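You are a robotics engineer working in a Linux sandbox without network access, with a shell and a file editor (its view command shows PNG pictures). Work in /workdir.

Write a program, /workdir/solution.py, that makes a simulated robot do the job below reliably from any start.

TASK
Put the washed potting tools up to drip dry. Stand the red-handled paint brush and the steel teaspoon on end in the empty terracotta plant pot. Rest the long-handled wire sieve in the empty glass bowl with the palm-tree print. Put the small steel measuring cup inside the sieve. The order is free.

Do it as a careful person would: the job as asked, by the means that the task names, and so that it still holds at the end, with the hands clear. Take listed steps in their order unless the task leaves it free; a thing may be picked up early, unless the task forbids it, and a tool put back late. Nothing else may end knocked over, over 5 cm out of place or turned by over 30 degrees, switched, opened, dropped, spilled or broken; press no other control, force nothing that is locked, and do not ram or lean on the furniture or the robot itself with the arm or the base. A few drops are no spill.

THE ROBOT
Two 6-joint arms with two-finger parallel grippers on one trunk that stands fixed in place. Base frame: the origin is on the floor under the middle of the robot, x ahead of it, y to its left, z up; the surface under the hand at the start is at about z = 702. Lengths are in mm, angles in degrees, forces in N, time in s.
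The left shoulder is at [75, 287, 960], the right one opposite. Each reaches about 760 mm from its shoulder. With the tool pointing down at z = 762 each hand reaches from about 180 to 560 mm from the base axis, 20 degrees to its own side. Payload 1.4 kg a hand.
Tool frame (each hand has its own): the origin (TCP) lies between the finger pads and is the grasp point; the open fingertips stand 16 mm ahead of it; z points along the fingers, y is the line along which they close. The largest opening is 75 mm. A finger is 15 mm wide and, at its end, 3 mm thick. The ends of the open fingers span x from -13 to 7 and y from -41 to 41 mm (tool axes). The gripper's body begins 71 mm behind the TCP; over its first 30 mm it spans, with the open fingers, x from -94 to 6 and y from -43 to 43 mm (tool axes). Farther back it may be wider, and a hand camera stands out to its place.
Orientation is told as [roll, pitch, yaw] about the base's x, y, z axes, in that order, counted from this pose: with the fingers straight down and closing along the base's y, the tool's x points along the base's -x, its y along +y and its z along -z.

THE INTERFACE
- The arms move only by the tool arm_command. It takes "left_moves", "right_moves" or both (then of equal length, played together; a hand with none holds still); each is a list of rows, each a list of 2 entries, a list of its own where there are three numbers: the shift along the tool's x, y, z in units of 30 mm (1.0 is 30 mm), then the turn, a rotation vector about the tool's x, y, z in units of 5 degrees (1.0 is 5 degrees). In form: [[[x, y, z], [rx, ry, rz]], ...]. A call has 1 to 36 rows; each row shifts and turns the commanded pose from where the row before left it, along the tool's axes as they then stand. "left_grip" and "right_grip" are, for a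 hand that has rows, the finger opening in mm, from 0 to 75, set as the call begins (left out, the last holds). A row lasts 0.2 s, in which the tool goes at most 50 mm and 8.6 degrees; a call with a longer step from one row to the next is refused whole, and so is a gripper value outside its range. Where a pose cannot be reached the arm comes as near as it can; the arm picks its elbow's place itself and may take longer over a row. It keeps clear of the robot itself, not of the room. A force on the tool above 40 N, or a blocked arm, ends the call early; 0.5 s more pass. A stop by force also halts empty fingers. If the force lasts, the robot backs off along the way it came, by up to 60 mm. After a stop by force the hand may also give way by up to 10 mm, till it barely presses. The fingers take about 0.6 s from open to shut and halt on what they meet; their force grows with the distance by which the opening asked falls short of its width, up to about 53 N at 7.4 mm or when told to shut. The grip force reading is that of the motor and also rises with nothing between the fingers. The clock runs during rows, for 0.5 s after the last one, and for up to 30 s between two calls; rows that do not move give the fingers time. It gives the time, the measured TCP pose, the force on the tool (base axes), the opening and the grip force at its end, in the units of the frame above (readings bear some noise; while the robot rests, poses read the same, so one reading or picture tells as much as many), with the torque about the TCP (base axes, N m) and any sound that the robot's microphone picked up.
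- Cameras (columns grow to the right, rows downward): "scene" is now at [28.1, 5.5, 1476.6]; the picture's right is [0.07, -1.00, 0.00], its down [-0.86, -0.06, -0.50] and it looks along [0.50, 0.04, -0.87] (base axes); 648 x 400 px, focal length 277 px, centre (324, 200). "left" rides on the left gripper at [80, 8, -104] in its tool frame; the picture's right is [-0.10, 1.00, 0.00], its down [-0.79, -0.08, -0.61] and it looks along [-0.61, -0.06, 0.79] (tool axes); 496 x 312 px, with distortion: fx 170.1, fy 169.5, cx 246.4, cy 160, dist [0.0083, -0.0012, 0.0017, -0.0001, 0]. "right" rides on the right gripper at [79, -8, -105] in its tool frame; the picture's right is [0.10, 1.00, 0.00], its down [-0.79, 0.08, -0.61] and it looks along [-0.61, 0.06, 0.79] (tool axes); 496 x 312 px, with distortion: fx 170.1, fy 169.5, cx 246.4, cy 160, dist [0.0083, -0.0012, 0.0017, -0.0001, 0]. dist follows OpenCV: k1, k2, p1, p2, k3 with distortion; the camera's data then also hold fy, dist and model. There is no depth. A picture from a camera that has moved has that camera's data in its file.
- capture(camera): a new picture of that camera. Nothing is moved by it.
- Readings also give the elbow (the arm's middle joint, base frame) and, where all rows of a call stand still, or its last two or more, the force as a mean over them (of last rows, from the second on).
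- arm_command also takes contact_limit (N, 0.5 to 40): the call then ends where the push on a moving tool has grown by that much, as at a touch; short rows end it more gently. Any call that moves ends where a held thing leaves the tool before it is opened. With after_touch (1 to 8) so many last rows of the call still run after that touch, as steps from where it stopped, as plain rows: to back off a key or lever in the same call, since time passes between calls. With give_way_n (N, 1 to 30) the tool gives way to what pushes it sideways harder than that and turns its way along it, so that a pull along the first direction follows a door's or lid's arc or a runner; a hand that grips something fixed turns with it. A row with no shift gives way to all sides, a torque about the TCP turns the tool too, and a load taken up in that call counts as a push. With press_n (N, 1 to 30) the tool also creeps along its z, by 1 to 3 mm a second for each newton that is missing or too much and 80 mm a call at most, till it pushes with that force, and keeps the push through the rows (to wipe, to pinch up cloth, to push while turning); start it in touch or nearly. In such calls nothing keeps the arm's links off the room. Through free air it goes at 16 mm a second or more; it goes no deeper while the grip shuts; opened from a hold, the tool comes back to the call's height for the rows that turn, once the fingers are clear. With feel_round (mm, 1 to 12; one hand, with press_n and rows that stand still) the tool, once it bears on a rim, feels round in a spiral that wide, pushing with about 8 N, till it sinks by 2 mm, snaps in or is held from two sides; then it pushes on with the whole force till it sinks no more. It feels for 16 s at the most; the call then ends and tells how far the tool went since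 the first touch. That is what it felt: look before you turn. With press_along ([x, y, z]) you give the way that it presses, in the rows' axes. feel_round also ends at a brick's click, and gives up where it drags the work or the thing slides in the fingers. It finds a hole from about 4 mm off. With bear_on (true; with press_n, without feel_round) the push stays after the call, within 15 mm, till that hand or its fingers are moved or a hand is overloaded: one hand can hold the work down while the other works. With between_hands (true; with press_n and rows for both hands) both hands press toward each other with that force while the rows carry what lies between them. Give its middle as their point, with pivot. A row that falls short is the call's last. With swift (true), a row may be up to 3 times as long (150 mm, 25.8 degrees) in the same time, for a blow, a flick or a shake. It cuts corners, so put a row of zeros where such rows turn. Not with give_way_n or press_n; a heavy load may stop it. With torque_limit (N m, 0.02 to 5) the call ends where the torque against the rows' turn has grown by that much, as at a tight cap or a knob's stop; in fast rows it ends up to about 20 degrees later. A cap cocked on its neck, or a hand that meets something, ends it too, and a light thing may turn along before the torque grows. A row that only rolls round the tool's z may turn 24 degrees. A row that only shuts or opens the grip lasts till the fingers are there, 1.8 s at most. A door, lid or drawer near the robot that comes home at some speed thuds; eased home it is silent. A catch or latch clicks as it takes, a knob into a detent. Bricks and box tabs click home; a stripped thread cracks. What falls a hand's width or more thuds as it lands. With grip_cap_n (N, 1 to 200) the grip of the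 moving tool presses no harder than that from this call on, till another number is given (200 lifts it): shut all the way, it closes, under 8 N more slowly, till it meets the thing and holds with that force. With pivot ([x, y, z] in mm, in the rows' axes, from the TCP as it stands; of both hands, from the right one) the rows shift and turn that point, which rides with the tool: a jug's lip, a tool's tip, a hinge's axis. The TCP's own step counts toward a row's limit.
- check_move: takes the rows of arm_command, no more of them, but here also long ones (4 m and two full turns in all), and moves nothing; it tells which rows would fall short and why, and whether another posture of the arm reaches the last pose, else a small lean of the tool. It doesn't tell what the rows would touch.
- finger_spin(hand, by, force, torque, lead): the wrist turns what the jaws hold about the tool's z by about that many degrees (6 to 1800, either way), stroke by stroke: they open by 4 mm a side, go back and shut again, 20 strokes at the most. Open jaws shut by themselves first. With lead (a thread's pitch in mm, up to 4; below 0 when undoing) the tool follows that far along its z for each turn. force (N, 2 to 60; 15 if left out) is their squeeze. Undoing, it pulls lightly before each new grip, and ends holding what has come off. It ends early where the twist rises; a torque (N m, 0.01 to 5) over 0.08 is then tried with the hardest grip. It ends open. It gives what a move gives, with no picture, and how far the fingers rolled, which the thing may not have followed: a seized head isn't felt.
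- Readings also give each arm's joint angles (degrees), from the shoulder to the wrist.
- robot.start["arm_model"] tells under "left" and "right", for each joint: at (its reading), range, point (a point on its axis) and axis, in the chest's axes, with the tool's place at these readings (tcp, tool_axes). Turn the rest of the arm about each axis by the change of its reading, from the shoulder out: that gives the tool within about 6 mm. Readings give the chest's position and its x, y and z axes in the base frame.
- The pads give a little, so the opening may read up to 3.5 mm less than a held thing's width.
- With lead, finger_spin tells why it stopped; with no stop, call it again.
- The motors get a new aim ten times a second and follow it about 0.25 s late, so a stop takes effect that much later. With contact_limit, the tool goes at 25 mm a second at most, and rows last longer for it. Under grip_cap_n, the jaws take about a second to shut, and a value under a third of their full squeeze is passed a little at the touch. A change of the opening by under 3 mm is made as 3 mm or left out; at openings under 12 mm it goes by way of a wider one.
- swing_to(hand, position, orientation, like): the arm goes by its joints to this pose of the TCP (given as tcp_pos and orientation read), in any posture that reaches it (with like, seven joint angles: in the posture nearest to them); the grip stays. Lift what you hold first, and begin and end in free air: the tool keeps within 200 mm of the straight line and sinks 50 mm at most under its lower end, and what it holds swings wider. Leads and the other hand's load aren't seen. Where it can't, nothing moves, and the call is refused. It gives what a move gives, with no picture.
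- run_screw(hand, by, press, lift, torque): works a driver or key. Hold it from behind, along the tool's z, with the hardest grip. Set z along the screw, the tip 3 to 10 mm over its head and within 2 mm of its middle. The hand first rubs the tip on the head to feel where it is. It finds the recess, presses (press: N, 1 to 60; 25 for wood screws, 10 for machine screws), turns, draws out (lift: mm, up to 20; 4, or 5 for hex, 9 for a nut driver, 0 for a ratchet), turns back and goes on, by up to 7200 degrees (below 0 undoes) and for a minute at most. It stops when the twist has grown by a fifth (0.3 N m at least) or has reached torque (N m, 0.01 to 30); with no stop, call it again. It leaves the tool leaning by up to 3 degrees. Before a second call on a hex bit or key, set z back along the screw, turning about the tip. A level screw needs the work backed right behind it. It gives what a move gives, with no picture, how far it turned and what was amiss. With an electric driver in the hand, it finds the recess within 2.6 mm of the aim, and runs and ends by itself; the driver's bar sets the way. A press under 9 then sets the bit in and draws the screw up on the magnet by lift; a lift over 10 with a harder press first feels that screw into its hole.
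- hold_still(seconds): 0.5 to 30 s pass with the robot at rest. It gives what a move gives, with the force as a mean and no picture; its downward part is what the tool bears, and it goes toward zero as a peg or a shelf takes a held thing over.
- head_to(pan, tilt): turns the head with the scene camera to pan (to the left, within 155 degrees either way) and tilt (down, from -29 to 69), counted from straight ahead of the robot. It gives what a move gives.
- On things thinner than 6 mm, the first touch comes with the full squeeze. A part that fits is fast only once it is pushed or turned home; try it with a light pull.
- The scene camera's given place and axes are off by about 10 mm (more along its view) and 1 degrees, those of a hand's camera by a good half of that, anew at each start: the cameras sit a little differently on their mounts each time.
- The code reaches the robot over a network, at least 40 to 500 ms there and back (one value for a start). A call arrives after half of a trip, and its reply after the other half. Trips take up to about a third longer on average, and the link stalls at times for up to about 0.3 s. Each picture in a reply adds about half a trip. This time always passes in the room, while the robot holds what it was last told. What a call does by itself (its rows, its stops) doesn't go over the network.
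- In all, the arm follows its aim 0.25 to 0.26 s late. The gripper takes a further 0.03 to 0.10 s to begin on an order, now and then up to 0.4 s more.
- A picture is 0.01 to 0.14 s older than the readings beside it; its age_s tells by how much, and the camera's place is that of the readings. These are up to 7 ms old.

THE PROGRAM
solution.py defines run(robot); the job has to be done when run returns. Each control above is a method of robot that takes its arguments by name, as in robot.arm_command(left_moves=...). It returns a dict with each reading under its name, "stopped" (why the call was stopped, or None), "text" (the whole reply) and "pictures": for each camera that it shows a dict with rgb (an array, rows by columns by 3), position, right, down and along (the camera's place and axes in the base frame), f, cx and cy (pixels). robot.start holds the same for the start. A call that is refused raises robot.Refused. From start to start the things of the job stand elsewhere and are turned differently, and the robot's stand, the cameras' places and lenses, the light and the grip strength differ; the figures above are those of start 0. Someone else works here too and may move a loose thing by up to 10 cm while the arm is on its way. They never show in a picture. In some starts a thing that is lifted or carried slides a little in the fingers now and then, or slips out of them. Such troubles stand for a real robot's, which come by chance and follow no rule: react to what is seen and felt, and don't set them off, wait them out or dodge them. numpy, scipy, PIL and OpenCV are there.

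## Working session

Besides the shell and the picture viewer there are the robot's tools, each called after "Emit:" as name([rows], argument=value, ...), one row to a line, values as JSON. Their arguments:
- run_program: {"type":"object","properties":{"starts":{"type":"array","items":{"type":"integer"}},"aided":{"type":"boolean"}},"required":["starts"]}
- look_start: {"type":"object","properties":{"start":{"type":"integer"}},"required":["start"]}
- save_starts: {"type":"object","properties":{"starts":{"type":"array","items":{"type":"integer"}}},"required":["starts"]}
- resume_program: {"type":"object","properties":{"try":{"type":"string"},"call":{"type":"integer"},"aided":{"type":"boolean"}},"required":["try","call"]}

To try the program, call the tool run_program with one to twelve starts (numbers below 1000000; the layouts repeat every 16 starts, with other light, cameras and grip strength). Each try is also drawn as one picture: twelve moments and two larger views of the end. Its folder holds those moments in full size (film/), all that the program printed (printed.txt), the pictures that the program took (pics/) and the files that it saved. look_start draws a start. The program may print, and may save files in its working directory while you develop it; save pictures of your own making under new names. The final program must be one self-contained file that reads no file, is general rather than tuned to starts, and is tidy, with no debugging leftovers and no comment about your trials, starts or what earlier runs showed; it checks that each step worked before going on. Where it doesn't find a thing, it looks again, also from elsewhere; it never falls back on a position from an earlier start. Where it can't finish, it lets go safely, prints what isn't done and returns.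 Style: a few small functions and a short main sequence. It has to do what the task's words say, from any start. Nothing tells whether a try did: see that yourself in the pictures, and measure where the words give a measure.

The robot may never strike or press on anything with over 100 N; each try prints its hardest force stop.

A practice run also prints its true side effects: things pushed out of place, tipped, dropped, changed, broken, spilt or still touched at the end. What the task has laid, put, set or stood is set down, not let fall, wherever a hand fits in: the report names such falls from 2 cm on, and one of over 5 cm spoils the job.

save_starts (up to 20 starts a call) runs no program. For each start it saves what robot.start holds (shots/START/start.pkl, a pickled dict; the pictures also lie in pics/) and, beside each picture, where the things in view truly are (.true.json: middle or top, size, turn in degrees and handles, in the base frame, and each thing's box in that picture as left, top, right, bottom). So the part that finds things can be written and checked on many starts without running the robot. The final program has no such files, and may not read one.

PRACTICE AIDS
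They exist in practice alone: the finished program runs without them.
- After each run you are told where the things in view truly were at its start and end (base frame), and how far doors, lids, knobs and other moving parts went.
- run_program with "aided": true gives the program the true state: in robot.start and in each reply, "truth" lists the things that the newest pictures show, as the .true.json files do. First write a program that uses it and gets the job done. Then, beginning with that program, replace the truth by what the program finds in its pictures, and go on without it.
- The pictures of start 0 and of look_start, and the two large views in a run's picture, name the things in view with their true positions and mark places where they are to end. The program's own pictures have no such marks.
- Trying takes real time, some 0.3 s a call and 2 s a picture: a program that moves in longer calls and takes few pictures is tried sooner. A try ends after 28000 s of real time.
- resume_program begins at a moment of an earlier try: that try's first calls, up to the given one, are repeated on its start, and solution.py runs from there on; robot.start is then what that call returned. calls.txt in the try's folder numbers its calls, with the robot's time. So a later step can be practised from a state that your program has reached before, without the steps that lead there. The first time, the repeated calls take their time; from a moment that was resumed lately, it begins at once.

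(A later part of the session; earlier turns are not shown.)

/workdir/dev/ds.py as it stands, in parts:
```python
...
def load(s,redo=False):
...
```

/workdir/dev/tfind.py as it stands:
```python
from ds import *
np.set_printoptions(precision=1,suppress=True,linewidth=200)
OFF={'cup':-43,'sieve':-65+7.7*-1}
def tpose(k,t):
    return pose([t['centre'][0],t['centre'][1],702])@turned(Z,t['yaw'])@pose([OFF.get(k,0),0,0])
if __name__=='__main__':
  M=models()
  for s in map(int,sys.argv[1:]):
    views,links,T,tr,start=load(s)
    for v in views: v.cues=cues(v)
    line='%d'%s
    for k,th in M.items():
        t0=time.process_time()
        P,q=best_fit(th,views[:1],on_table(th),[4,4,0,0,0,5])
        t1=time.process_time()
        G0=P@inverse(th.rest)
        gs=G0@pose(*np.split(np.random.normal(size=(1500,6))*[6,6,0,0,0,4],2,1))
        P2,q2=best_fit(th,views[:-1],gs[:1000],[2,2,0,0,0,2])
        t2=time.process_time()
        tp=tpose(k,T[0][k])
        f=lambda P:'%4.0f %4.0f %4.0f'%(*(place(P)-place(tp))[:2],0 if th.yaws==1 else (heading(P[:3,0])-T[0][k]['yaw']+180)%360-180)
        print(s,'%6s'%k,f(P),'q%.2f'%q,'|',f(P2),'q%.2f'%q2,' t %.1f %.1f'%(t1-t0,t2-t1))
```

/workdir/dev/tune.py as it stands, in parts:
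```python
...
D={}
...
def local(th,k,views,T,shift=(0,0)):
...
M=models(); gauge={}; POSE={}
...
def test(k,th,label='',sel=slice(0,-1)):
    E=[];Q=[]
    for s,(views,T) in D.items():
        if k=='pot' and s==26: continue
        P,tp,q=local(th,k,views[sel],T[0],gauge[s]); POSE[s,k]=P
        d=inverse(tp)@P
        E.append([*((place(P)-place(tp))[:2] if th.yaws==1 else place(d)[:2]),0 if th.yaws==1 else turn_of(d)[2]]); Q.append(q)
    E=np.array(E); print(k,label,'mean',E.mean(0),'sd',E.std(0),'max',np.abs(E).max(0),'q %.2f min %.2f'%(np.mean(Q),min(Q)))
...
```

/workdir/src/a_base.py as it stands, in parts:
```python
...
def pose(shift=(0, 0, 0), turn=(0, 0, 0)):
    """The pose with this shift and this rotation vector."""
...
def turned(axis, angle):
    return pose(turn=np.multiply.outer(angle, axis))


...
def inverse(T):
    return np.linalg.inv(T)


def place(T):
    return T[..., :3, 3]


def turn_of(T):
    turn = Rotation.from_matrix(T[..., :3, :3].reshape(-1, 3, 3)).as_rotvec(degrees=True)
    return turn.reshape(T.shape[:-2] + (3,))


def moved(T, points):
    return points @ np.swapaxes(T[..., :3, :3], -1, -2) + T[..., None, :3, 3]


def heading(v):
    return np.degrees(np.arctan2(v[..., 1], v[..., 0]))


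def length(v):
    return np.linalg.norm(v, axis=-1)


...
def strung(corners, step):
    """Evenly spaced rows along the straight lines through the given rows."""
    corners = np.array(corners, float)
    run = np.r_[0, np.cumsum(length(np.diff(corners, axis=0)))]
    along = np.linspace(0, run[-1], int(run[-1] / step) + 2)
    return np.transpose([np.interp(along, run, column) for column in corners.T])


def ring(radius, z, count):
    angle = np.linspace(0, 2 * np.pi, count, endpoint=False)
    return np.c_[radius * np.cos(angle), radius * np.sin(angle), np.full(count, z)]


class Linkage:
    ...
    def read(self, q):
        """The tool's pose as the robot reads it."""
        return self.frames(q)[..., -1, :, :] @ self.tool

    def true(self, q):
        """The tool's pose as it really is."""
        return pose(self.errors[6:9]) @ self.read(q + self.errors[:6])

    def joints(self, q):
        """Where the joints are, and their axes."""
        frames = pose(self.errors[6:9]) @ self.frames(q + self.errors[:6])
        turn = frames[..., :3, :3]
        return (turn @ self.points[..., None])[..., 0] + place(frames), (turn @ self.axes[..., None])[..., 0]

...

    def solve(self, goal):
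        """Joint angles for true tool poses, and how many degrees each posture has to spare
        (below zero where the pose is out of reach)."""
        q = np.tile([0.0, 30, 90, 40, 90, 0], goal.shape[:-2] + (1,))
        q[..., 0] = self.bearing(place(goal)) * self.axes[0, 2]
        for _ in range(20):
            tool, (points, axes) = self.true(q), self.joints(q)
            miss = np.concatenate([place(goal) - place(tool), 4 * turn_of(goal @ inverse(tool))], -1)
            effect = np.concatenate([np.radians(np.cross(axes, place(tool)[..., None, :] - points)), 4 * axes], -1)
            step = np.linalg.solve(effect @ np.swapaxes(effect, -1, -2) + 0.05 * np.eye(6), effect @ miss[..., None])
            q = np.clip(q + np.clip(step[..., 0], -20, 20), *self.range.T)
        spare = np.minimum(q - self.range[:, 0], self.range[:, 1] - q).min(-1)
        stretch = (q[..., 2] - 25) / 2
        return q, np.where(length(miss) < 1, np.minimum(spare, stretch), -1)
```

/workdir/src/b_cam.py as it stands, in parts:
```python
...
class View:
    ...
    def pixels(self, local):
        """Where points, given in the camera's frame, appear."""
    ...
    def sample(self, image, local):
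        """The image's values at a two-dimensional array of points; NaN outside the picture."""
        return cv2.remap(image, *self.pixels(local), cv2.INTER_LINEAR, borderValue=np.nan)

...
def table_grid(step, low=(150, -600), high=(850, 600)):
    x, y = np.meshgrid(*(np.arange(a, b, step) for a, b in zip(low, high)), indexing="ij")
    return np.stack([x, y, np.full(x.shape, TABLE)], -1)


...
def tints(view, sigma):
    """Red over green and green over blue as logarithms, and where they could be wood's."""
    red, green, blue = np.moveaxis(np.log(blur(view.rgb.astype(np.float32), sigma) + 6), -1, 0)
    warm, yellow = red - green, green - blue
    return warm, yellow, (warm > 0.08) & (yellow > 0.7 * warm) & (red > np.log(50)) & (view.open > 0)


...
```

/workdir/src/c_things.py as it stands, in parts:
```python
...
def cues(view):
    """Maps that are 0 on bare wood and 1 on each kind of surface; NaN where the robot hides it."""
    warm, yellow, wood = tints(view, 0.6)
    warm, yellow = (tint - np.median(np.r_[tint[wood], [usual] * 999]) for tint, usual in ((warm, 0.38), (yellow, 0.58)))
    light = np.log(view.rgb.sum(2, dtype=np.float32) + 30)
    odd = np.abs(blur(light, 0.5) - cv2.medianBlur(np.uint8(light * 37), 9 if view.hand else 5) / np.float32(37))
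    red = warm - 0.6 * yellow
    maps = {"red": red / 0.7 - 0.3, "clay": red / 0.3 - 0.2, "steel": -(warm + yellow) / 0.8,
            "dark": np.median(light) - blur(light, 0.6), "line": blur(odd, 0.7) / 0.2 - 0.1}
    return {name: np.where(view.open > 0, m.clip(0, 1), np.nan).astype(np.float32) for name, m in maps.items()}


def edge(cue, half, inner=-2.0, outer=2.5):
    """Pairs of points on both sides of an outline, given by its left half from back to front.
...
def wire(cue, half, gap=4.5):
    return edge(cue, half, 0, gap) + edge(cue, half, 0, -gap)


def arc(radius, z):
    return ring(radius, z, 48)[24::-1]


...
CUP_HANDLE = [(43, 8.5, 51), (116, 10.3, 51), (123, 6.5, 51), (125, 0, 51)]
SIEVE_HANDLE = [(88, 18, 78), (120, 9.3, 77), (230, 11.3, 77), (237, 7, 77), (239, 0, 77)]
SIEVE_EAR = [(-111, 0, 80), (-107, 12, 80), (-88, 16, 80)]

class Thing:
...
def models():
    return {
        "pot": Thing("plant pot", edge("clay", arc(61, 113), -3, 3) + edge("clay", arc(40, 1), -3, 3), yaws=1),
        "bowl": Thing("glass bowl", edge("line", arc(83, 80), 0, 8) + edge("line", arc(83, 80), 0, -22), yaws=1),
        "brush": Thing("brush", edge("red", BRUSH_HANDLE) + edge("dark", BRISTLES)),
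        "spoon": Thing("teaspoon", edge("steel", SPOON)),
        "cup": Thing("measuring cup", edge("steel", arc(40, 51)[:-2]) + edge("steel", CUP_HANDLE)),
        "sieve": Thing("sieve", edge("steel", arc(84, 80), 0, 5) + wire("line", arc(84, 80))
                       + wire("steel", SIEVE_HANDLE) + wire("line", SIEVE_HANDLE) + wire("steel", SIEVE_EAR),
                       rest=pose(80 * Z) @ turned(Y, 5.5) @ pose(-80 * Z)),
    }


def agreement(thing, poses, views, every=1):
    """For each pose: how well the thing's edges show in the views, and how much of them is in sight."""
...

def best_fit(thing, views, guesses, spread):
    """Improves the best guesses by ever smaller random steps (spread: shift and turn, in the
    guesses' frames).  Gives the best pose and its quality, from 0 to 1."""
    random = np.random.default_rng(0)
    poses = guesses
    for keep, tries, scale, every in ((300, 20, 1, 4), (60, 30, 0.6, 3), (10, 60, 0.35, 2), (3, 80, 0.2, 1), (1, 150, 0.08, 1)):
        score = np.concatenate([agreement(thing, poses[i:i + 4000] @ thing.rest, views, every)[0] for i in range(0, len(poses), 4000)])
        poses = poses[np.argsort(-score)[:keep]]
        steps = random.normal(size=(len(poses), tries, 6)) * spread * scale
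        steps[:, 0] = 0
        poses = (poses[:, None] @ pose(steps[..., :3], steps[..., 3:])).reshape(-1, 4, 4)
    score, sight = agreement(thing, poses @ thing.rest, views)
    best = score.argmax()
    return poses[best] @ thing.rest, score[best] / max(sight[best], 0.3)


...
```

```bash
cd /workdir/dev && sed -i "s/'sieve':-65+7.7\*-1/'sieve':-65/" tfind.py && cat > over.py <<'EOF'
from ds import *
def crop(v,P,curves,R=90,size=330,img=None):
    c=np.array(v.pixels(v.local(moved(P,np.concatenate(curves)))))
    mid=(c.min(1)+c.max(1))/2; half=(c.max(1)-c.min(1)).max()/2*1.15+4; k=size/2/half
    A=np.array([[k,0,size/2-k*mid[0]],[0,k,size/2-k*mid[1]]])
    im=cv2.warpAffine(v.rgb if img is None else img,A,(size,size),flags=cv2.INTER_CUBIC)
    for cu in curves:
        p=np.array(v.pixels(v.local(moved(P,cu)))).T@A[:,:2].T+A[:,2]
        for x,y in p: cv2.circle(im,(int(x*8),int(y*8)),8,(0,255,255),-1,cv2.LINE_AA,3)
    return im
def save(ims,n,f='/tmp/m.png'):
    ims=ims+[ims[0]*0]*(-len(ims)%n)
    cv2.imwrite(f,np.vstack([np.hstack(ims[i:i+n]) for i in range(0,len(ims),n)])[...,::-1])
EOF
cat > t1.py <<'EOF'
from tune import *
from over import *
ims=[]
for s in (17,22):
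    views,T=D[s]
    P=pose([*gauge[s],0])@tpose('pot',T[0]['pot'])
    for i in (0,1,2,3): ims.append(crop(views[i],P,[ring(61,113,24),ring(53,115,24),ring(40,1,16)]))
    P=pose([*gauge[s],0])@tpose('sieve',T[0]['sieve'])@M['sieve'].rest
    h=strung(SIEVE_HANDLE,15)
    for i in (0,7,8,9): ims.append(crop(views[i],P,[ring(85,80,24),h,h*[1,-1,1]]))
save(ims,4)
EOF
python t1.py
```

```text
(no output)
```

View /tmp/m.png

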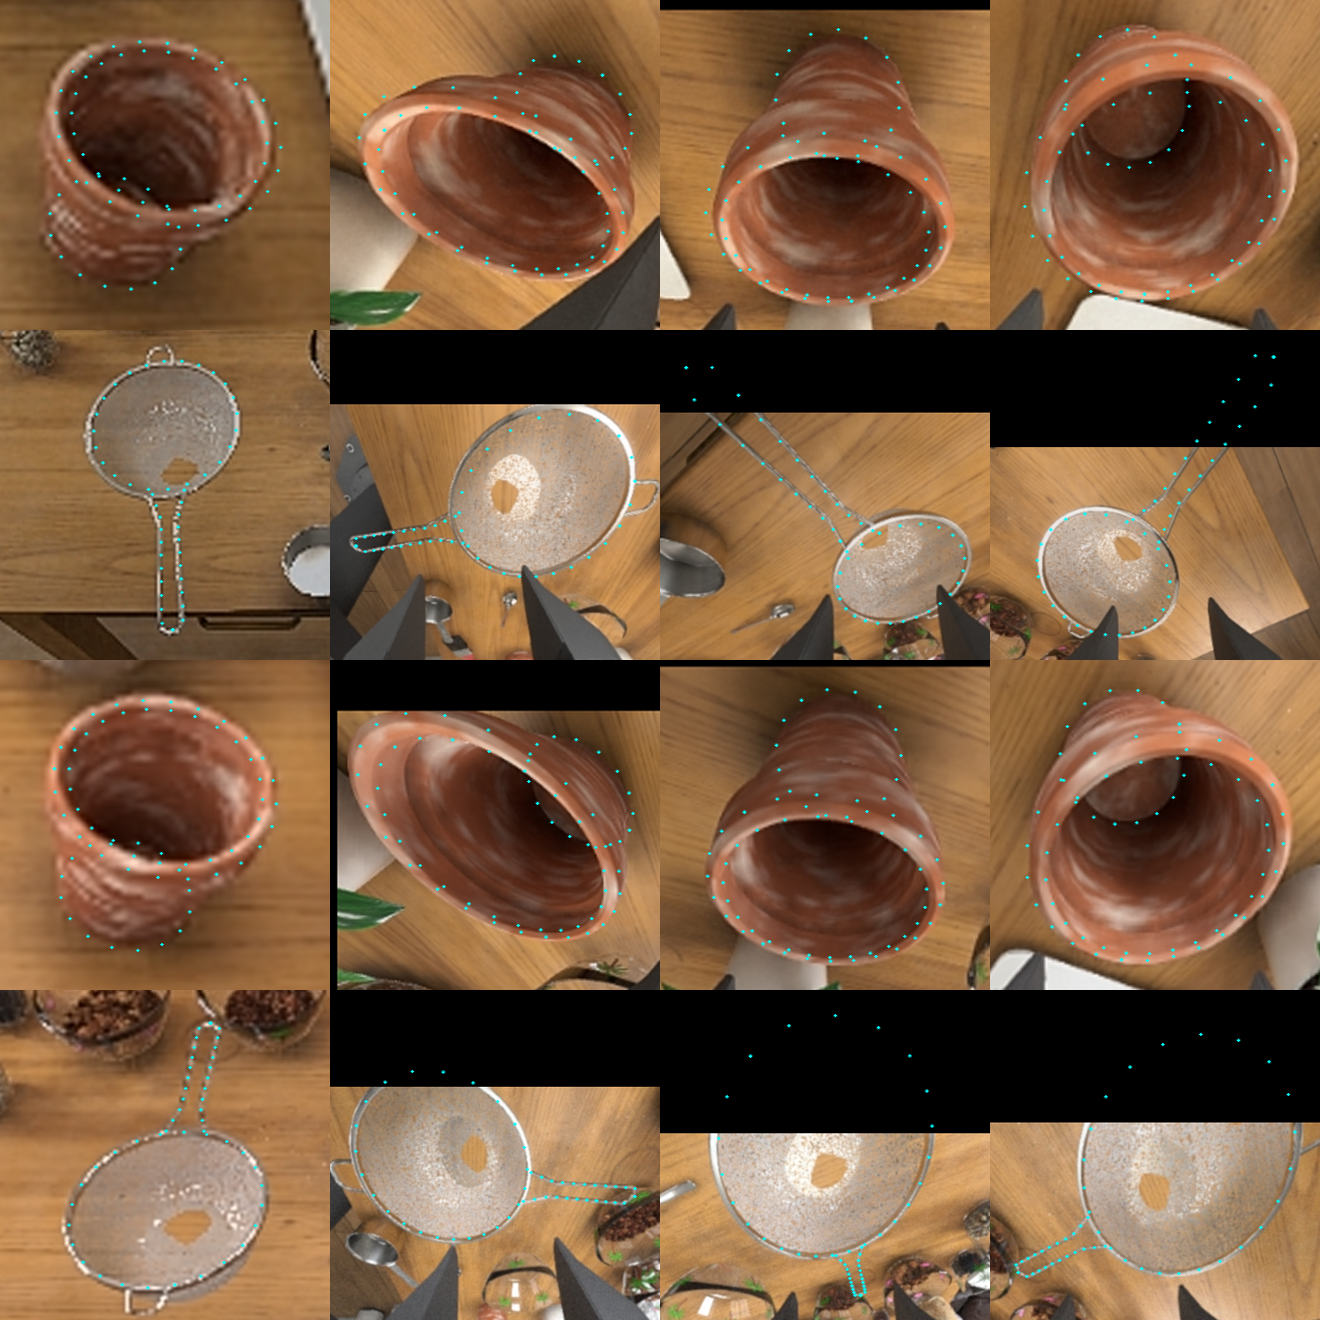

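```bash
cd /workdir/dev && cat > t2.py <<'EOF'
from tune import *
def sieve(p):
    tilt,rz,r,wz,x1,h1,h2,x2,ez=p
    H=[(88,18,wz),(x1,h1,wz),(x2-9,h2,wz),(x2-2,7,wz),(x2,0,wz)]
    E=[(-111,0,ez),(-107,12,ez),(-88,16,ez)]
    th=Thing('s',edge('steel',arc(r,rz),-2,2.5)+wire('steel',H,4)+wire('line',H,4)+wire('steel',E,4),rest=pose(80*Z)@turned(Y,tilt)@pose(-80*Z))
    return th
p=np.array([5.5,80,86,77,120,9.3,11.3,239,80.])
for it in range(3):
    th=sieve(p); test('sieve',th,str(p))
    def f(p):
        th=sieve(p); return -sum(np.divide(*agreement(th,POSE[s,'sieve'][None]@th.rest,[v for v in D[s][0] if v.hand!='right'][:6]))[0] for s in D)
    for j,steps in enumerate([.4,1,1,1,3,.5,.5,1.5,1.5]):
        c=[f(p+np.eye(9)[j]*steps*k) for k in (-2,-1,0,1,2)]
        p[j]+=steps*(np.argmin(c)-2)
th=sieve(p); test('sieve',th,str(p)); test('sieve',th,'scene',slice(0,1))
for c,pr in th.edges:
    t=Thing('',[(c,pr)],th.rest); print(c,len(pr),np.round([np.divide(*agreement(t,POSE[s,'sieve'][None]@th.rest,D[s][0][:-1]))[0]*100 for s in D]))
EOF
cat > t3.py <<'EOF'
from tune import *
for k,sc,off in ((.6,.3,.2),(.8,.3,.2),(.8,.4,.1),(.7,.2,.2)):
    for s,(views,T) in D.items():
        for v in views:
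            warm,yellow,wood=tints(v,.6); warm=warm-np.median(warm[wood]); yellow=yellow-np.median(yellow[wood])
            v.cues['clay']=np.where(v.open>0,((warm-k*yellow)/sc-off).clip(0,1),np.nan).astype(np.float32)
    for lab,e in (('rim',edge('clay',arc(61,111),-3,3)),('rim+base',edge('clay',arc(61,111),-3,3)+edge('clay',arc(41,4),-3,3)),
                  ('all',edge('clay',arc(61,111),-3,3)+edge('clay',arc(41,4),-3,3)+edge('dark',arc(54,115),-2,2))):
        th=Thing('',e,yaws=1); test('pot',th,str((k,sc,off,lab)))
    test('pot',th,'scene',slice(0,1))
EOF
python t2.py > /tmp/a.txt 2>&1 & python t3.py; wait; cat /tmp/a.txt
```

```text
pot (0.6, 0.3, 0.2, 'rim') mean [ 3.8 -0.1  0. ] sd [5.5 2.8 0. ] max [10.7  5.2  0. ] q 0.18 min 0.15
pot (0.6, 0.3, 0.2, 'rim+base') mean [ 1.3 -0.3  0. ] sd [1.9 2.2 0. ] max [5.4 5.6 0. ] q 0.17 min 0.14
pot (0.6, 0.3, 0.2, 'all') mean [0.2 0.9 0. ] sd [1.1 1.6 0. ] max [1.8 3.2 0. ] q 0.17 min 0.14
pot scene mean [1.3 0.5 0. ] sd [1.6 1.7 0. ] max [4.7 3.8 0. ] q 0.15 min 0.12
pot (0.8, 0.3, 0.2, 'rim') mean [ 4.3 -0.1  0. ] sd [4.7 3.6 0. ] max [8.6 5.4 0. ] q 0.19 min 0.16
pot (0.8, 0.3, 0.2, 'rim+base') mean [0.7 0.8 0. ] sd [1.1 1.5 0. ] max [2.4 3.  0. ] q 0.19 min 0.17
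pot (0.8, 0.3, 0.2, 'all') mean [0.4 0.9 0. ] sd [1.2 1.6 0. ] max [1.9 3.4 0. ] q 0.19 min 0.16
pot scene mean [1.7 0.4 0. ] sd [1.3 1.7 0. ] max [4.3 3.6 0. ] q 0.18 min 0.15
pot (0.8, 0.4, 0.1, 'rim') mean [ 6.5 -1.2  0. ] sd [4.  2.4 0. ] max [10.8  5.   0. ] q 0.16 min 0.13
pot (0.8, 0.4, 0.1, 'rim+base') mean [0.5 1.  0. ] sd [1.2 1.6 0. ] max [2.3 3.3 0. ] q 0.15 min 0.14
pot (0.8, 0.4, 0.1, 'all') mean [0.2 0.9 0. ] sd [1.3 1.6 0. ] max [2.1 3.5 0. ] q 0.16 min 0.14
pot scene mean [1.7 0.6 0. ] sd [1.3 1.7 0. ] max [3.9 3.6 0. ] q 0.15 min 0.12
pot (0.7, 0.2, 0.2, 'rim') mean [5.2 0.  0. ] sd [4.2 3.1 0. ] max [9.7 5.8 0. ] q 0.26 min 0.22
pot (0.7, 0.2, 0.2, 'rim+base') mean [0.2 1.3 0. ] sd [1.1 1.5 0. ] max [1.9 3.3 0. ] q 0.28 min 0.24
pot (0.7, 0.2, 0.2, 'all') mean [0.1 1.1 0. ] sd [1.2 1.6 0. ] max [1.9 3.6 0. ] q 0.25 min 0.21
pot scene mean [1.2 0.4 0. ] sd [1.4 1.7 0. ] max [3.5 3.6 0. ] q 0.23 min 0.19
sieve [  5.5  80.   86.   77.  120.    9.3  11.3 239.   80. ] mean [ 6.1 -0.5 -0.4] sd [2.1 1.7 0.8] max [9.4 3.4 2. ] q 0.15 min 0.10
sieve [  5.5  80.   87.   76.  117.    9.3  11.3 236.   83. ] mean [ 5.8 -0.4 -0.3] sd [2.  1.4 0.7] max [8.2 2.4 2.1] q 0.17 min 0.12
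sieve [  5.5  80.   89.   76.  117.    9.3  11.8 234.5  84.5] mean [ 3.9 -0.8 -0.1] sd [1.8 1.7 0.5] max [6.3 3.3 1.1] q 0.19 min 0.15
sieve [  5.1  82.   90.   76.  120.    9.3  11.3 234.5  83. ] mean [ 3.  -0.9 -0.2] sd [2.  1.7 0.5] max [6.9 3.7 1.1] q 0.21 min 0.15
sieve scene mean [ 3.2 -0.6 -0.4] sd [1.8 1.7 0.5] max [6.1 3.1 1.3] q 0.19 min 0.13
steel 98 [27. 34. 27. 29. 25. 28. 25. 17. 30. 26. 27. 24.]
steel 54 [11. 24. 18. 16. 16. 12. 18. 22. 14. 17. 15. 13.]
steel 54 [13. 26. 20. 14. 16.  9. 17. 22. 14. 15. 13. 14.]
line 54 [34. 31. 20. 15. 18. 13. 20. 33. 11. 19. 17. 40.]
line 54 [40. 35. 21. 12. 17. 11. 17. 36. 11. 15. 14. 41.]
steel 14 [17. 22. 26. 13. 14. 18. 13.  3. 21. 21. 21.  6.]
steel 14 [17.  9. 23.  5. 15. 13. 15. 13. 17. 19.  1. 10.]
```

```bash
cd /workdir && python - <<'EOF'
s=open('src/c_things.py').read()
s=s.replace('"clay": red / 0.3 - 0.2','"clay": red / 0.2 - 0.2').replace("red = warm - 0.6 * yellow","red = warm - 0.7 * yellow")
s=s.replace("SIEVE_HANDLE = [(88, 18, 78), (120, 9.3, 77), (230, 11.3, 77), (237, 7, 77), (239, 0, 77)]","SIEVE_HANDLE = [(90, 18, 76), (122, 9.3, 76), (228, 11.3, 76), (235, 7, 76), (237, 0, 76)]")
s=s.replace("SIEVE_EAR = [(-111, 0, 80), (-107, 12, 80), (-88, 16, 80)]","SIEVE_EAR = [(-109, 0, 83), (-105, 12, 83), (-88, 16, 83)]")
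s=s.replace('''edge("clay", arc(61, 113), -3, 3) + edge("clay", arc(40, 1), -3, 3)''','''edge("clay", arc(61, 111), -3, 3) + edge("clay", arc(41, 4), -3, 3) + edge("dark", arc(54, 115))''')
s=s.replace('''edge("line", arc(83, 80), 0, 8) + edge("line", arc(83, 80), 0, -22)''','''edge("line", arc(83, 77), 0, 7) + edge("line", arc(83, 77), 0, -20)''')
s=s.replace('''edge("steel", arc(84, 80), 0, 5) + wire("line", arc(84, 80))
''','''edge("steel", arc(88, 82), -4, 4)
''')
s=s.replace("gap=4.5","gap=4.0").replace("turned(Y, 5.5)","turned(Y, 5.2)")
a=s.index("def best_fit"); 
s=s[:a]+'''def best(thing, poses, views, keep, every=1):
    scores = [agreement(thing, poses[i:i + 3000], views, every)[0] for i in range(0, len(poses), 3000)]
    return poses[np.argsort(-np.concatenate(scores))[:keep]]


def best_fit(thing, views, guesses, spread, after=np.eye(4)):
    """Improves the best guesses by ever smaller random steps (spread: shift and turn in the
    guesses' frames, from where `after` leads to the thing).  Gives the pose and its quality."""
    random = np.random.default_rng(0)
    for keep, tries, scale, every in ((60, 25, 1, 4), (15, 40, 0.5, 3), (4, 60, 0.25, 2), (2, 60, 0.1, 1)):
        guesses = best(thing, guesses @ after, views, keep, every) @ inverse(after)
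        steps = random.normal(size=(len(guesses), tries, 6)) * spread * scale
        steps[:, 0] = 0
        guesses = (guesses[:, None] @ pose(steps[..., :3], steps[..., 3:])).reshape(-1, 4, 4)
    found = best(thing, guesses @ after, views, 1)
    score, sight = agreement(thing, found, views)
    return found[0], score[0] / max(sight[0], 0.3)


def search_table(thing, views, low=(200, -450), high=(780, 500)):
    spots = pose(table_grid(6, low, high).reshape(-1, 1, 3))
    guesses = (spots @ turned(Z, np.linspace(0, 360, thing.yaws, endpoint=False))).reshape(-1, 4, 4)
    guesses = best(thing, guesses @ thing.rest, views[:1], 2000, 4) @ inverse(thing.rest)
    return best_fit(thing, views, guesses, [3, 3, 0, 0, 0, 4], thing.rest)
'''
open('src/c_things.py','w').write(s)
EOF
cat > dev/tfind.py <<'EOF'
from ds import *
np.set_printoptions(precision=1,suppress=True,linewidth=200)
OFF={'cup':-43,'sieve':-64}
def tpose(k,t):
    return pose([t['centre'][0],t['centre'][1],702])@turned(Z,t['yaw'])@pose([OFF.get(k,0),0,0])
if __name__=='__main__':
  M=models()
  for s in map(int,sys.argv[1:]):
    views,links,T,tr,start=load(s)
    for v in views: v.cues=cues(v)
    for vs in (views[:-1],views[:1]):
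      line='%d'%s; t0=time.process_time()
      for k,th in M.items():
        P,q=search_table(th,vs)
        tp=tpose(k,T[0][k])
        f=lambda P:'%4.0f%4.0f%3.0f'%(*(place(P@inverse(th.rest))-place(tp))[:2],0 if th.yaws==1 else (heading(P[:3,0])-T[0][k]['yaw']+180)%360-180)
        line+=' |'+k[:2]+f(P)+' .%02d'%(q*100)
      print(line,' t %.1f'%(time.process_time()-t0))
EOF
cd dev; export OMP_NUM_THREADS=1 OPENBLAS_NUM_THREADS=1; python tfind.py 16 17 18 19 20 21 > /tmp/a.txt 2>&1 & python tfind.py 22 23 24 25 26 27; wait; cat /tmp/a.txt
```

```text
22 |po   0   8  0 .27 |bo  -2   8  0 .34 |br  -0   8  1 .56 |sp  -2   8  1 .37 |cu  -2   4  1 .42 |si  -2   6  0 .19  t 4.7
22 |po   1   7  0 .25 |bo  -2   9  0 .40 |br  -1   7  1 .45 |sp  -2   8  2 .23 |cu  -3   5  1 .31 |si  -3   7  0 .19  t 3.8
23 |po   3  -2  0 .22 |bo   2  -1  0 .35 |br   1  -1  0 .46 |sp   3  -3  0 .32 |cu   2  -2 -0 .46 |si   0  -3 -2 .17  t 4.8
23 |po   4  -4  0 .24 |bo   2  -0  0 .43 |br  -0  -2  0 .43 |sp -55 207-102 .24 |cu  -0  -0  1 .25 |si  -5   0 -1 .22  t 3.8
24 |po  -2   2  0 .22 |bo  -2   1  0 .37 |br  -3  -1  0 .45 |sp  -3  -1 -1 .33 |cu  -2   0  0 .49 |si  -0   1  0 .16  t 4.6
24 |po   1   1  0 .22 |bo  -4   1  0 .35 |br  -4  -2  0 .36 |sp  -3  -2 -3 .23 |cu  -4   0  1 .26 |si  -1   1  0 .16  t 3.8
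25 |po  -5   2  0 .26 |bo  -5   1  0 .35 |br  -4   3 -0 .51 |sp  -4  -1  1 .36 |cu  -3  -0  0 .48 |si  -3  -1  0 .20  t 4.7
25 |po  -4   2  0 .23 |bo-138 230  0 .43 |br  -5   4 -0 .44 |sp  -5  -4 -2 .24 |cu  -4   1  0 .31 |si  -3  -0 -0 .19  t 3.9
26 |po  -3  -6  0 .05 |bo  -5  -6  0 .31 |br  -5  -2 -1 .49 |sp  -4  -4 -0 .35 |cu  -3  -5 -0 .44 |si   0  -7 -0 .19  t 4.8
26 |po  -3  -7  0 .22 |bo  -7  -6  0 .39 |br  -6  -2 -1 .40 |sp  -4  -3  2 .20 |cu  -5  -5  1 .25 |si  -1  -6 -1 .15  t 4.0
27 |po   2   3  0 .25 |bo   2   4  0 .36 |br   1  -1  0 .44 |sp  -0   1  1 .37 |cu  -0   1  1 .49 |si  -0  -0 -0 .22  t 4.8
27 |po   3   2  0 .21 |bo   1   4  0 .39 |br   1  -1  0 .44 |sp  -0  -2 -1 .27 |cu  -1   1  1 .26 |si  -1   3 -0 .25  t 4.1
16 |po  -3  -8  0 .25 |bo  -2  -7  0 .36 |br  -3  -5 -1 .55 |sp  -2  -9 -0 .34 |cu  -2  -6 -1 .46 |si  -1  -3 -0 .20  t 4.8
16 |po  -2  -8  0 .21 |bo  -1  -7  0 .44 |br  -4  -6 -1 .45 |sp  -2 -11 -1 .20 |cu  -3  -5 -1 .24 |si  -3  -4 -1 .19  t 4.0
17 |po  -5   5  0 .28 |bo  -7   7  0 .39 |br  -4   1  1 .43 |sp  -7   3  0 .35 |cu  -8   2  1 .45 |si -11   5  1 .25  t 4.8
17 |po  -4   6  0 .27 |bo  -7   7  0 .47 |br  -4   1  0 .47 |sp-120 243-74 .24 |cu  -8   3  2 .31 |si -11   6  1 .31  t 3.9
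18 |po   2   0  0 .26 |bo   3   1  0 .34 |br   2  -1  0 .43 |sp   3  -2  0 .34 |cu   2  -0  0 .44 |si   4   1 -0 .21  t 4.7
18 |po   3  -1  0 .27 |bo   3   1  0 .36 |br   1  -2  0 .53 |sp   3  -1 -1 .26 |cu -15-525 -0 .31 |si   3   1 -0 .18  t 3.9
19 |po  -3  -2  0 .21 |bo  -2  -3  0 .35 |br  -2   1 -0 .47 |sp  -1  -0  0 .36 |cu  -1  -1 -0 .43 |si   2  -2 -1 .17  t 4.9
19 |po  -1  -3  0 .22 |bo-216 227  0 .40 |br  -2   2 -0 .43 |sp  -1  -2  2 .23 |cu  -1  -1 -0 .28 |si   1  -1 -1 .17  t 4.0
20 |po   4  -0  0 .21 |bo   4   1  0 .33 |br   3   1  0 .49 |sp   3  -2 -0 .34 |cu   4   0  0 .39 |si   5   1 -0 .19  t 4.7
20 |po   6  -1  0 .19 |bo   1   2  0 .37 |br   2   1 -0 .34 |sp   3  -2 -1 .19 |cu   3  -1  1 .25 |si   4   1 -0 .14  t 4.0
21 |po -15   2  0 .24 |bo -15   2  0 .36 |br -13   4  0 .50 |sp -13  -1  0 .29 |cu -13  -0 -0 .41 |si -12   0  0 .15  t 4.7
21 |po -14   2  0 .22 |bo -17   2  0 .41 |br -14   4  1 .45 |sp -13  -3  0 .16 |cu -13  -0 -0 .24 |si -13  -1  0 .15  t 3.9
```

```bash
cd /workdir && python - <<'EOF'
s=open('src/a_base.py').read()
a=s.index("    def solve(self, goal):")
s=s[:a]+'''    def solve(self, goal):
        """Joint angles (elbow up) for true tool poses, and how many degrees each posture has to
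        spare; that is below zero where the pose is out of reach."""
        axes, (base, shoulder, elbow, knuckle, wrist, _) = self.axes, self.points
        wrist = wrist + axes[4] * ((self.points[5] - wrist) @ axes[4])
        motion = pose(-self.errors[6:9]) @ goal @ inverse(self.tool)
        yaw = swing(axes[0], np.cross(axes[0], axes[1]) * np.sign(np.cross(axes[0], axes[1]) @ (wrist - base)),
                    moved(motion, wrist[None])[..., 0, :] - base)
        motion = pose(base) @ turned(axes[0], -yaw) @ pose(-base) @ motion
        pointing = motion[..., :3, :3] @ axes[5]
        cant = swing(axes[4], axes[5], axes[1])
        cant = cant - np.sign(cant) * np.degrees(np.arccos(np.clip(pointing @ axes[1], -1, 1)))
        pitch = swing(axes[1], turned(axes[4], cant)[..., :3, :3] @ axes[5], pointing)
        bent = turned(axes[1], pitch) @ turned(axes[4], cant)
        roll = turn_of(inverse(bent) @ motion) @ axes[5]
        span = moved(motion, wrist[None])[..., 0, :] + bent[..., :3, :3] @ (knuckle - wrist) - shoulder
        return span
'''
open('/tmp/x.py','w').write(s)
EOF
cd dev; python - <<'EOF'
from ds import *
np.set_printoptions(precision=4,suppress=True,linewidth=200)
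for s in (17,22):
  views,links,T,tr,start=load(s)
  for h,l in links.items():
    print(h,l.at,l.range.ravel()); l.errors[:]=0
    p,a=l.joints(np.array([0,0,90,0,90,0.])); print(np.c_[p,a]); print(l.read(np.array([0,0,90,0,90,0.])))
EOF
```

```text
left [42.87 14.41 81.25 83.29 90.29 42.66] [-148.  173.  -88.  118.    2.  175.  -88.   88.    2.  178. -118.  118.]
[[  60.16    300.088   918.9       0.        0.       -1.    ]
 [  80.1129  300.0495  959.8       0.0002    1.        0.    ]
 [  80.1484  300.0841 1223.8148    0.0002    1.        0.    ]
 [ 325.1298  300.0175 1283.8689    0.0002    1.       -0.    ]
 [ 399.1656  299.9687 1323.3459   -0.0001    0.0001    1.    ]
 [ 434.4487  300.0212 1283.8547   -1.        0.0003   -0.    ]]
[[   0.        0.0003    1.      565.4293]
 [   0.        1.       -0.0003  299.9821]
 [  -1.        0.        0.     1239.8409]
 [   0.        0.        0.        1.    ]]
right [25.67  6.68 91.27 82.18 89.66 25.51] [-148.  173.  -88.  118.    2.  175.  -88.   88.    2.  178. -118.  118.]
[[  60.04   -299.912   918.9       0.        0.        1.    ]
 [  80.0322 -299.872   959.8       0.0002    1.        0.    ]
 [  80.0509 -299.8844 1223.7944    0.0002    1.        0.    ]
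 [ 324.9714 -299.9053 1283.8462    0.0002    1.        0.    ]
 [ 398.9819 -299.9756 1323.3747   -0.        0.       -1.    ]
 [ 434.2727 -299.9151 1283.8671    1.       -0.0003   -0.    ]]
[[  -0.        0.0003    1.      565.2763]
 [   0.        1.       -0.0003 -299.9879]
 [  -1.        0.       -0.     1239.8671]
 [   0.        0.        0.        1.    ]]
left [30.74 15.37 80.55 83.93 90.17 30.48] [-148.  173.  -88.  118.    2.  175.  -88.   88.    2.  178. -118.  118.]
[[  60.06    299.888   919.        0.        0.       -1.    ]
 [  80.057   299.9088  959.9       0.0002    1.       -0.    ]
 [  80.0276  299.8618 1223.9356    0.0002    1.       -0.    ]
 [ 325.0903  299.763  1283.9313    0.0002    1.       -0.    ]
 [ 399.0938  299.8148 1323.3716    0.       -0.        1.    ]
 [ 434.3907  299.7847 1283.903    -1.        0.0002    0.    ]]
[[  -0.        0.0002    1.      565.4241]
 [   0.0001    1.       -0.0002  299.7925]
 [  -1.        0.0001   -0.     1239.902 ]
 [   0.        0.        0.        1.    ]]
right [28.85 12.12 84.94 83.71 89.65 28.58] [-148.  173.  -88.  118.    2.  175.  -88.   88.    2.  178. -118.  118.]
[[  59.94   -300.112   919.        0.        0.        1.    ]
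 [  79.9484 -300.064   959.9       0.0002    1.       -0.    ]
 [  79.8874 -300.0787 1223.8711    0.0002    1.       -0.    ]
 [ 324.9673 -300.1457 1283.8483    0.0002    1.        0.    ]
 [ 398.944  -300.2183 1323.29      0.        0.       -1.    ]
 [ 434.1784 -300.2353 1283.8002    1.       -0.0002   -0.0001]]
[[  -0.0001    0.0001    1.      565.2413]
 [   0.        1.       -0.0001 -300.2073]
 [  -1.        0.       -0.0001 1239.8275]
 [   0.        0.        0.        1.    ]]
```

```bash
cd /workdir && python - <<'EOF'
s=open('src/a_base.py').read()
a=s.index("    def solve(self, goal):")
s=s[:a]+'''    def solve(self, goal):
        """Joint angles (elbow up) for true tool poses, and the degrees that each posture has to
        spare.  Those are below zero where the pose is out of reach and only come near."""
        square = np.array([0, 0, 90, 0, 90, 0]) - self.errors[:6]  # forearm and tool straight ahead
        points, axes = self.joints(square)
        points[4, 2] = points[5, 2]  # where the last two axes cross
        motion = goal @ inverse(self.true(square))
        wrist = moved(motion, points[4:5])[..., 0, :] - points[0]
        yaw = heading(wrist)
        rest = (turned(Z, -yaw) @ motion)[..., :3, :3]
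        pitch, cant, roll = np.arctan2(-rest[..., 2, 0], rest[..., 0, 0]), np.arcsin(rest[..., 1, 0].clip(-1, 1)), \\
            np.arctan2(-rest[..., 1, 2], rest[..., 1, 1])
        post, upper, fore, hand = np.diff(points[:5], axis=0) @ [1, 0, -1j]  # in the arm's plane
        span = length(wrist[..., :2]) - 1j * wrist[..., 2] - post - hand * np.exp(1j * pitch)
        fold = (abs(span) ** 2 - abs(upper) ** 2 - abs(fore) ** 2) / (2 * abs(upper * fore))
        elbow = np.arccos(fold.clip(-1, 0.985)) - np.angle(fore / upper)
        shoulder = np.angle(span / (upper + fore * np.exp(1j * elbow)))
        angles = np.stack([np.radians(yaw), shoulder, elbow, pitch - shoulder - elbow, cant, roll], -1)
        q = square + np.degrees(angles) * axes.sum(1).round()
        spare = np.minimum(q - self.range[:, 0], self.range[:, 1] - q).min(-1)
        return q.clip(*(self.range + [1, -1]).T), np.minimum(spare - 1, (0.985 - fold) * 100)
'''
open('src/a_base.py','w').write(s)
EOF
cd dev; cat > t4.py <<'EOF'
from tfind import *
views,links,T,tr,start=load(22)
for h,l in links.items():
    q=np.random.uniform([-60,-20,30,-80,30,-110],[90,80,150,80,150,110],(100000,6)); G=l.true(q)
    t=time.time(); q2,sp=l.solve(G); print(time.time()-t)
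    ok=sp>0; e=np.abs(q2-q).max(1); print(ok.mean(),np.percentile(e[ok],[50,90,99]),np.percentile(length(place(l.true(q2))-place(G))[ok],[50,99,100]))
def clutter(views):
    grid=table_grid(6,(150,-650),(1000,650)); solid=np.ones(grid.shape[:2],bool); top=np.zeros(grid.shape[:2])
    other=[cv2.dilate(np.nan_to_num(np.max([v.cues[k] for k in ('clay','steel','line')],0),nan=1),np.ones((5,5))) for v in views]
    for z in range(0,240,12):
        for v,o in zip(views,other): solid&=~(v.sample(o,v.local(grid+z*Z))<0.4)
        top[solid]=z+12
    return top
ims=[]
for s in (16,18,22,27):
    views,links,T,tr,start=load(s)
    for v in views: v.cues=cues(v)
    t=time.time(); top=clutter(views[:-1]); print(time.time()-t)
    g=table_grid(2,(150,-650),(1000,650))
    rgb=np.nan_to_num(np.dstack([views[0].sample(views[0].rgb[...,i].astype(np.float32),views[0].local(g)) for i in range(3)])).astype(np.uint8)
    c=cv2.resize(cv2.applyColorMap(top.astype(np.uint8),cv2.COLORMAP_JET)[...,::-1],rgb.shape[1::-1],interpolation=0)
    m=cv2.resize(top,rgb.shape[1::-1],interpolation=0)>0
    rgb[m]=c[m]*.8+rgb[m]*.2
    ims.append(rgb[::-1,::-1])
from over import save
save(ims,2)
EOF
python t4.py
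```

```text
0.054767608642578125
0.98932 [0. 0. 0.] [0.1 0.2 0.2]
0.047907114028930664
0.98974 [0.  0.  0.1] [0.1 0.2 0.2]
0.2496657371520996
0.2596898078918457
0.27276182174682617
0.25549983978271484
```

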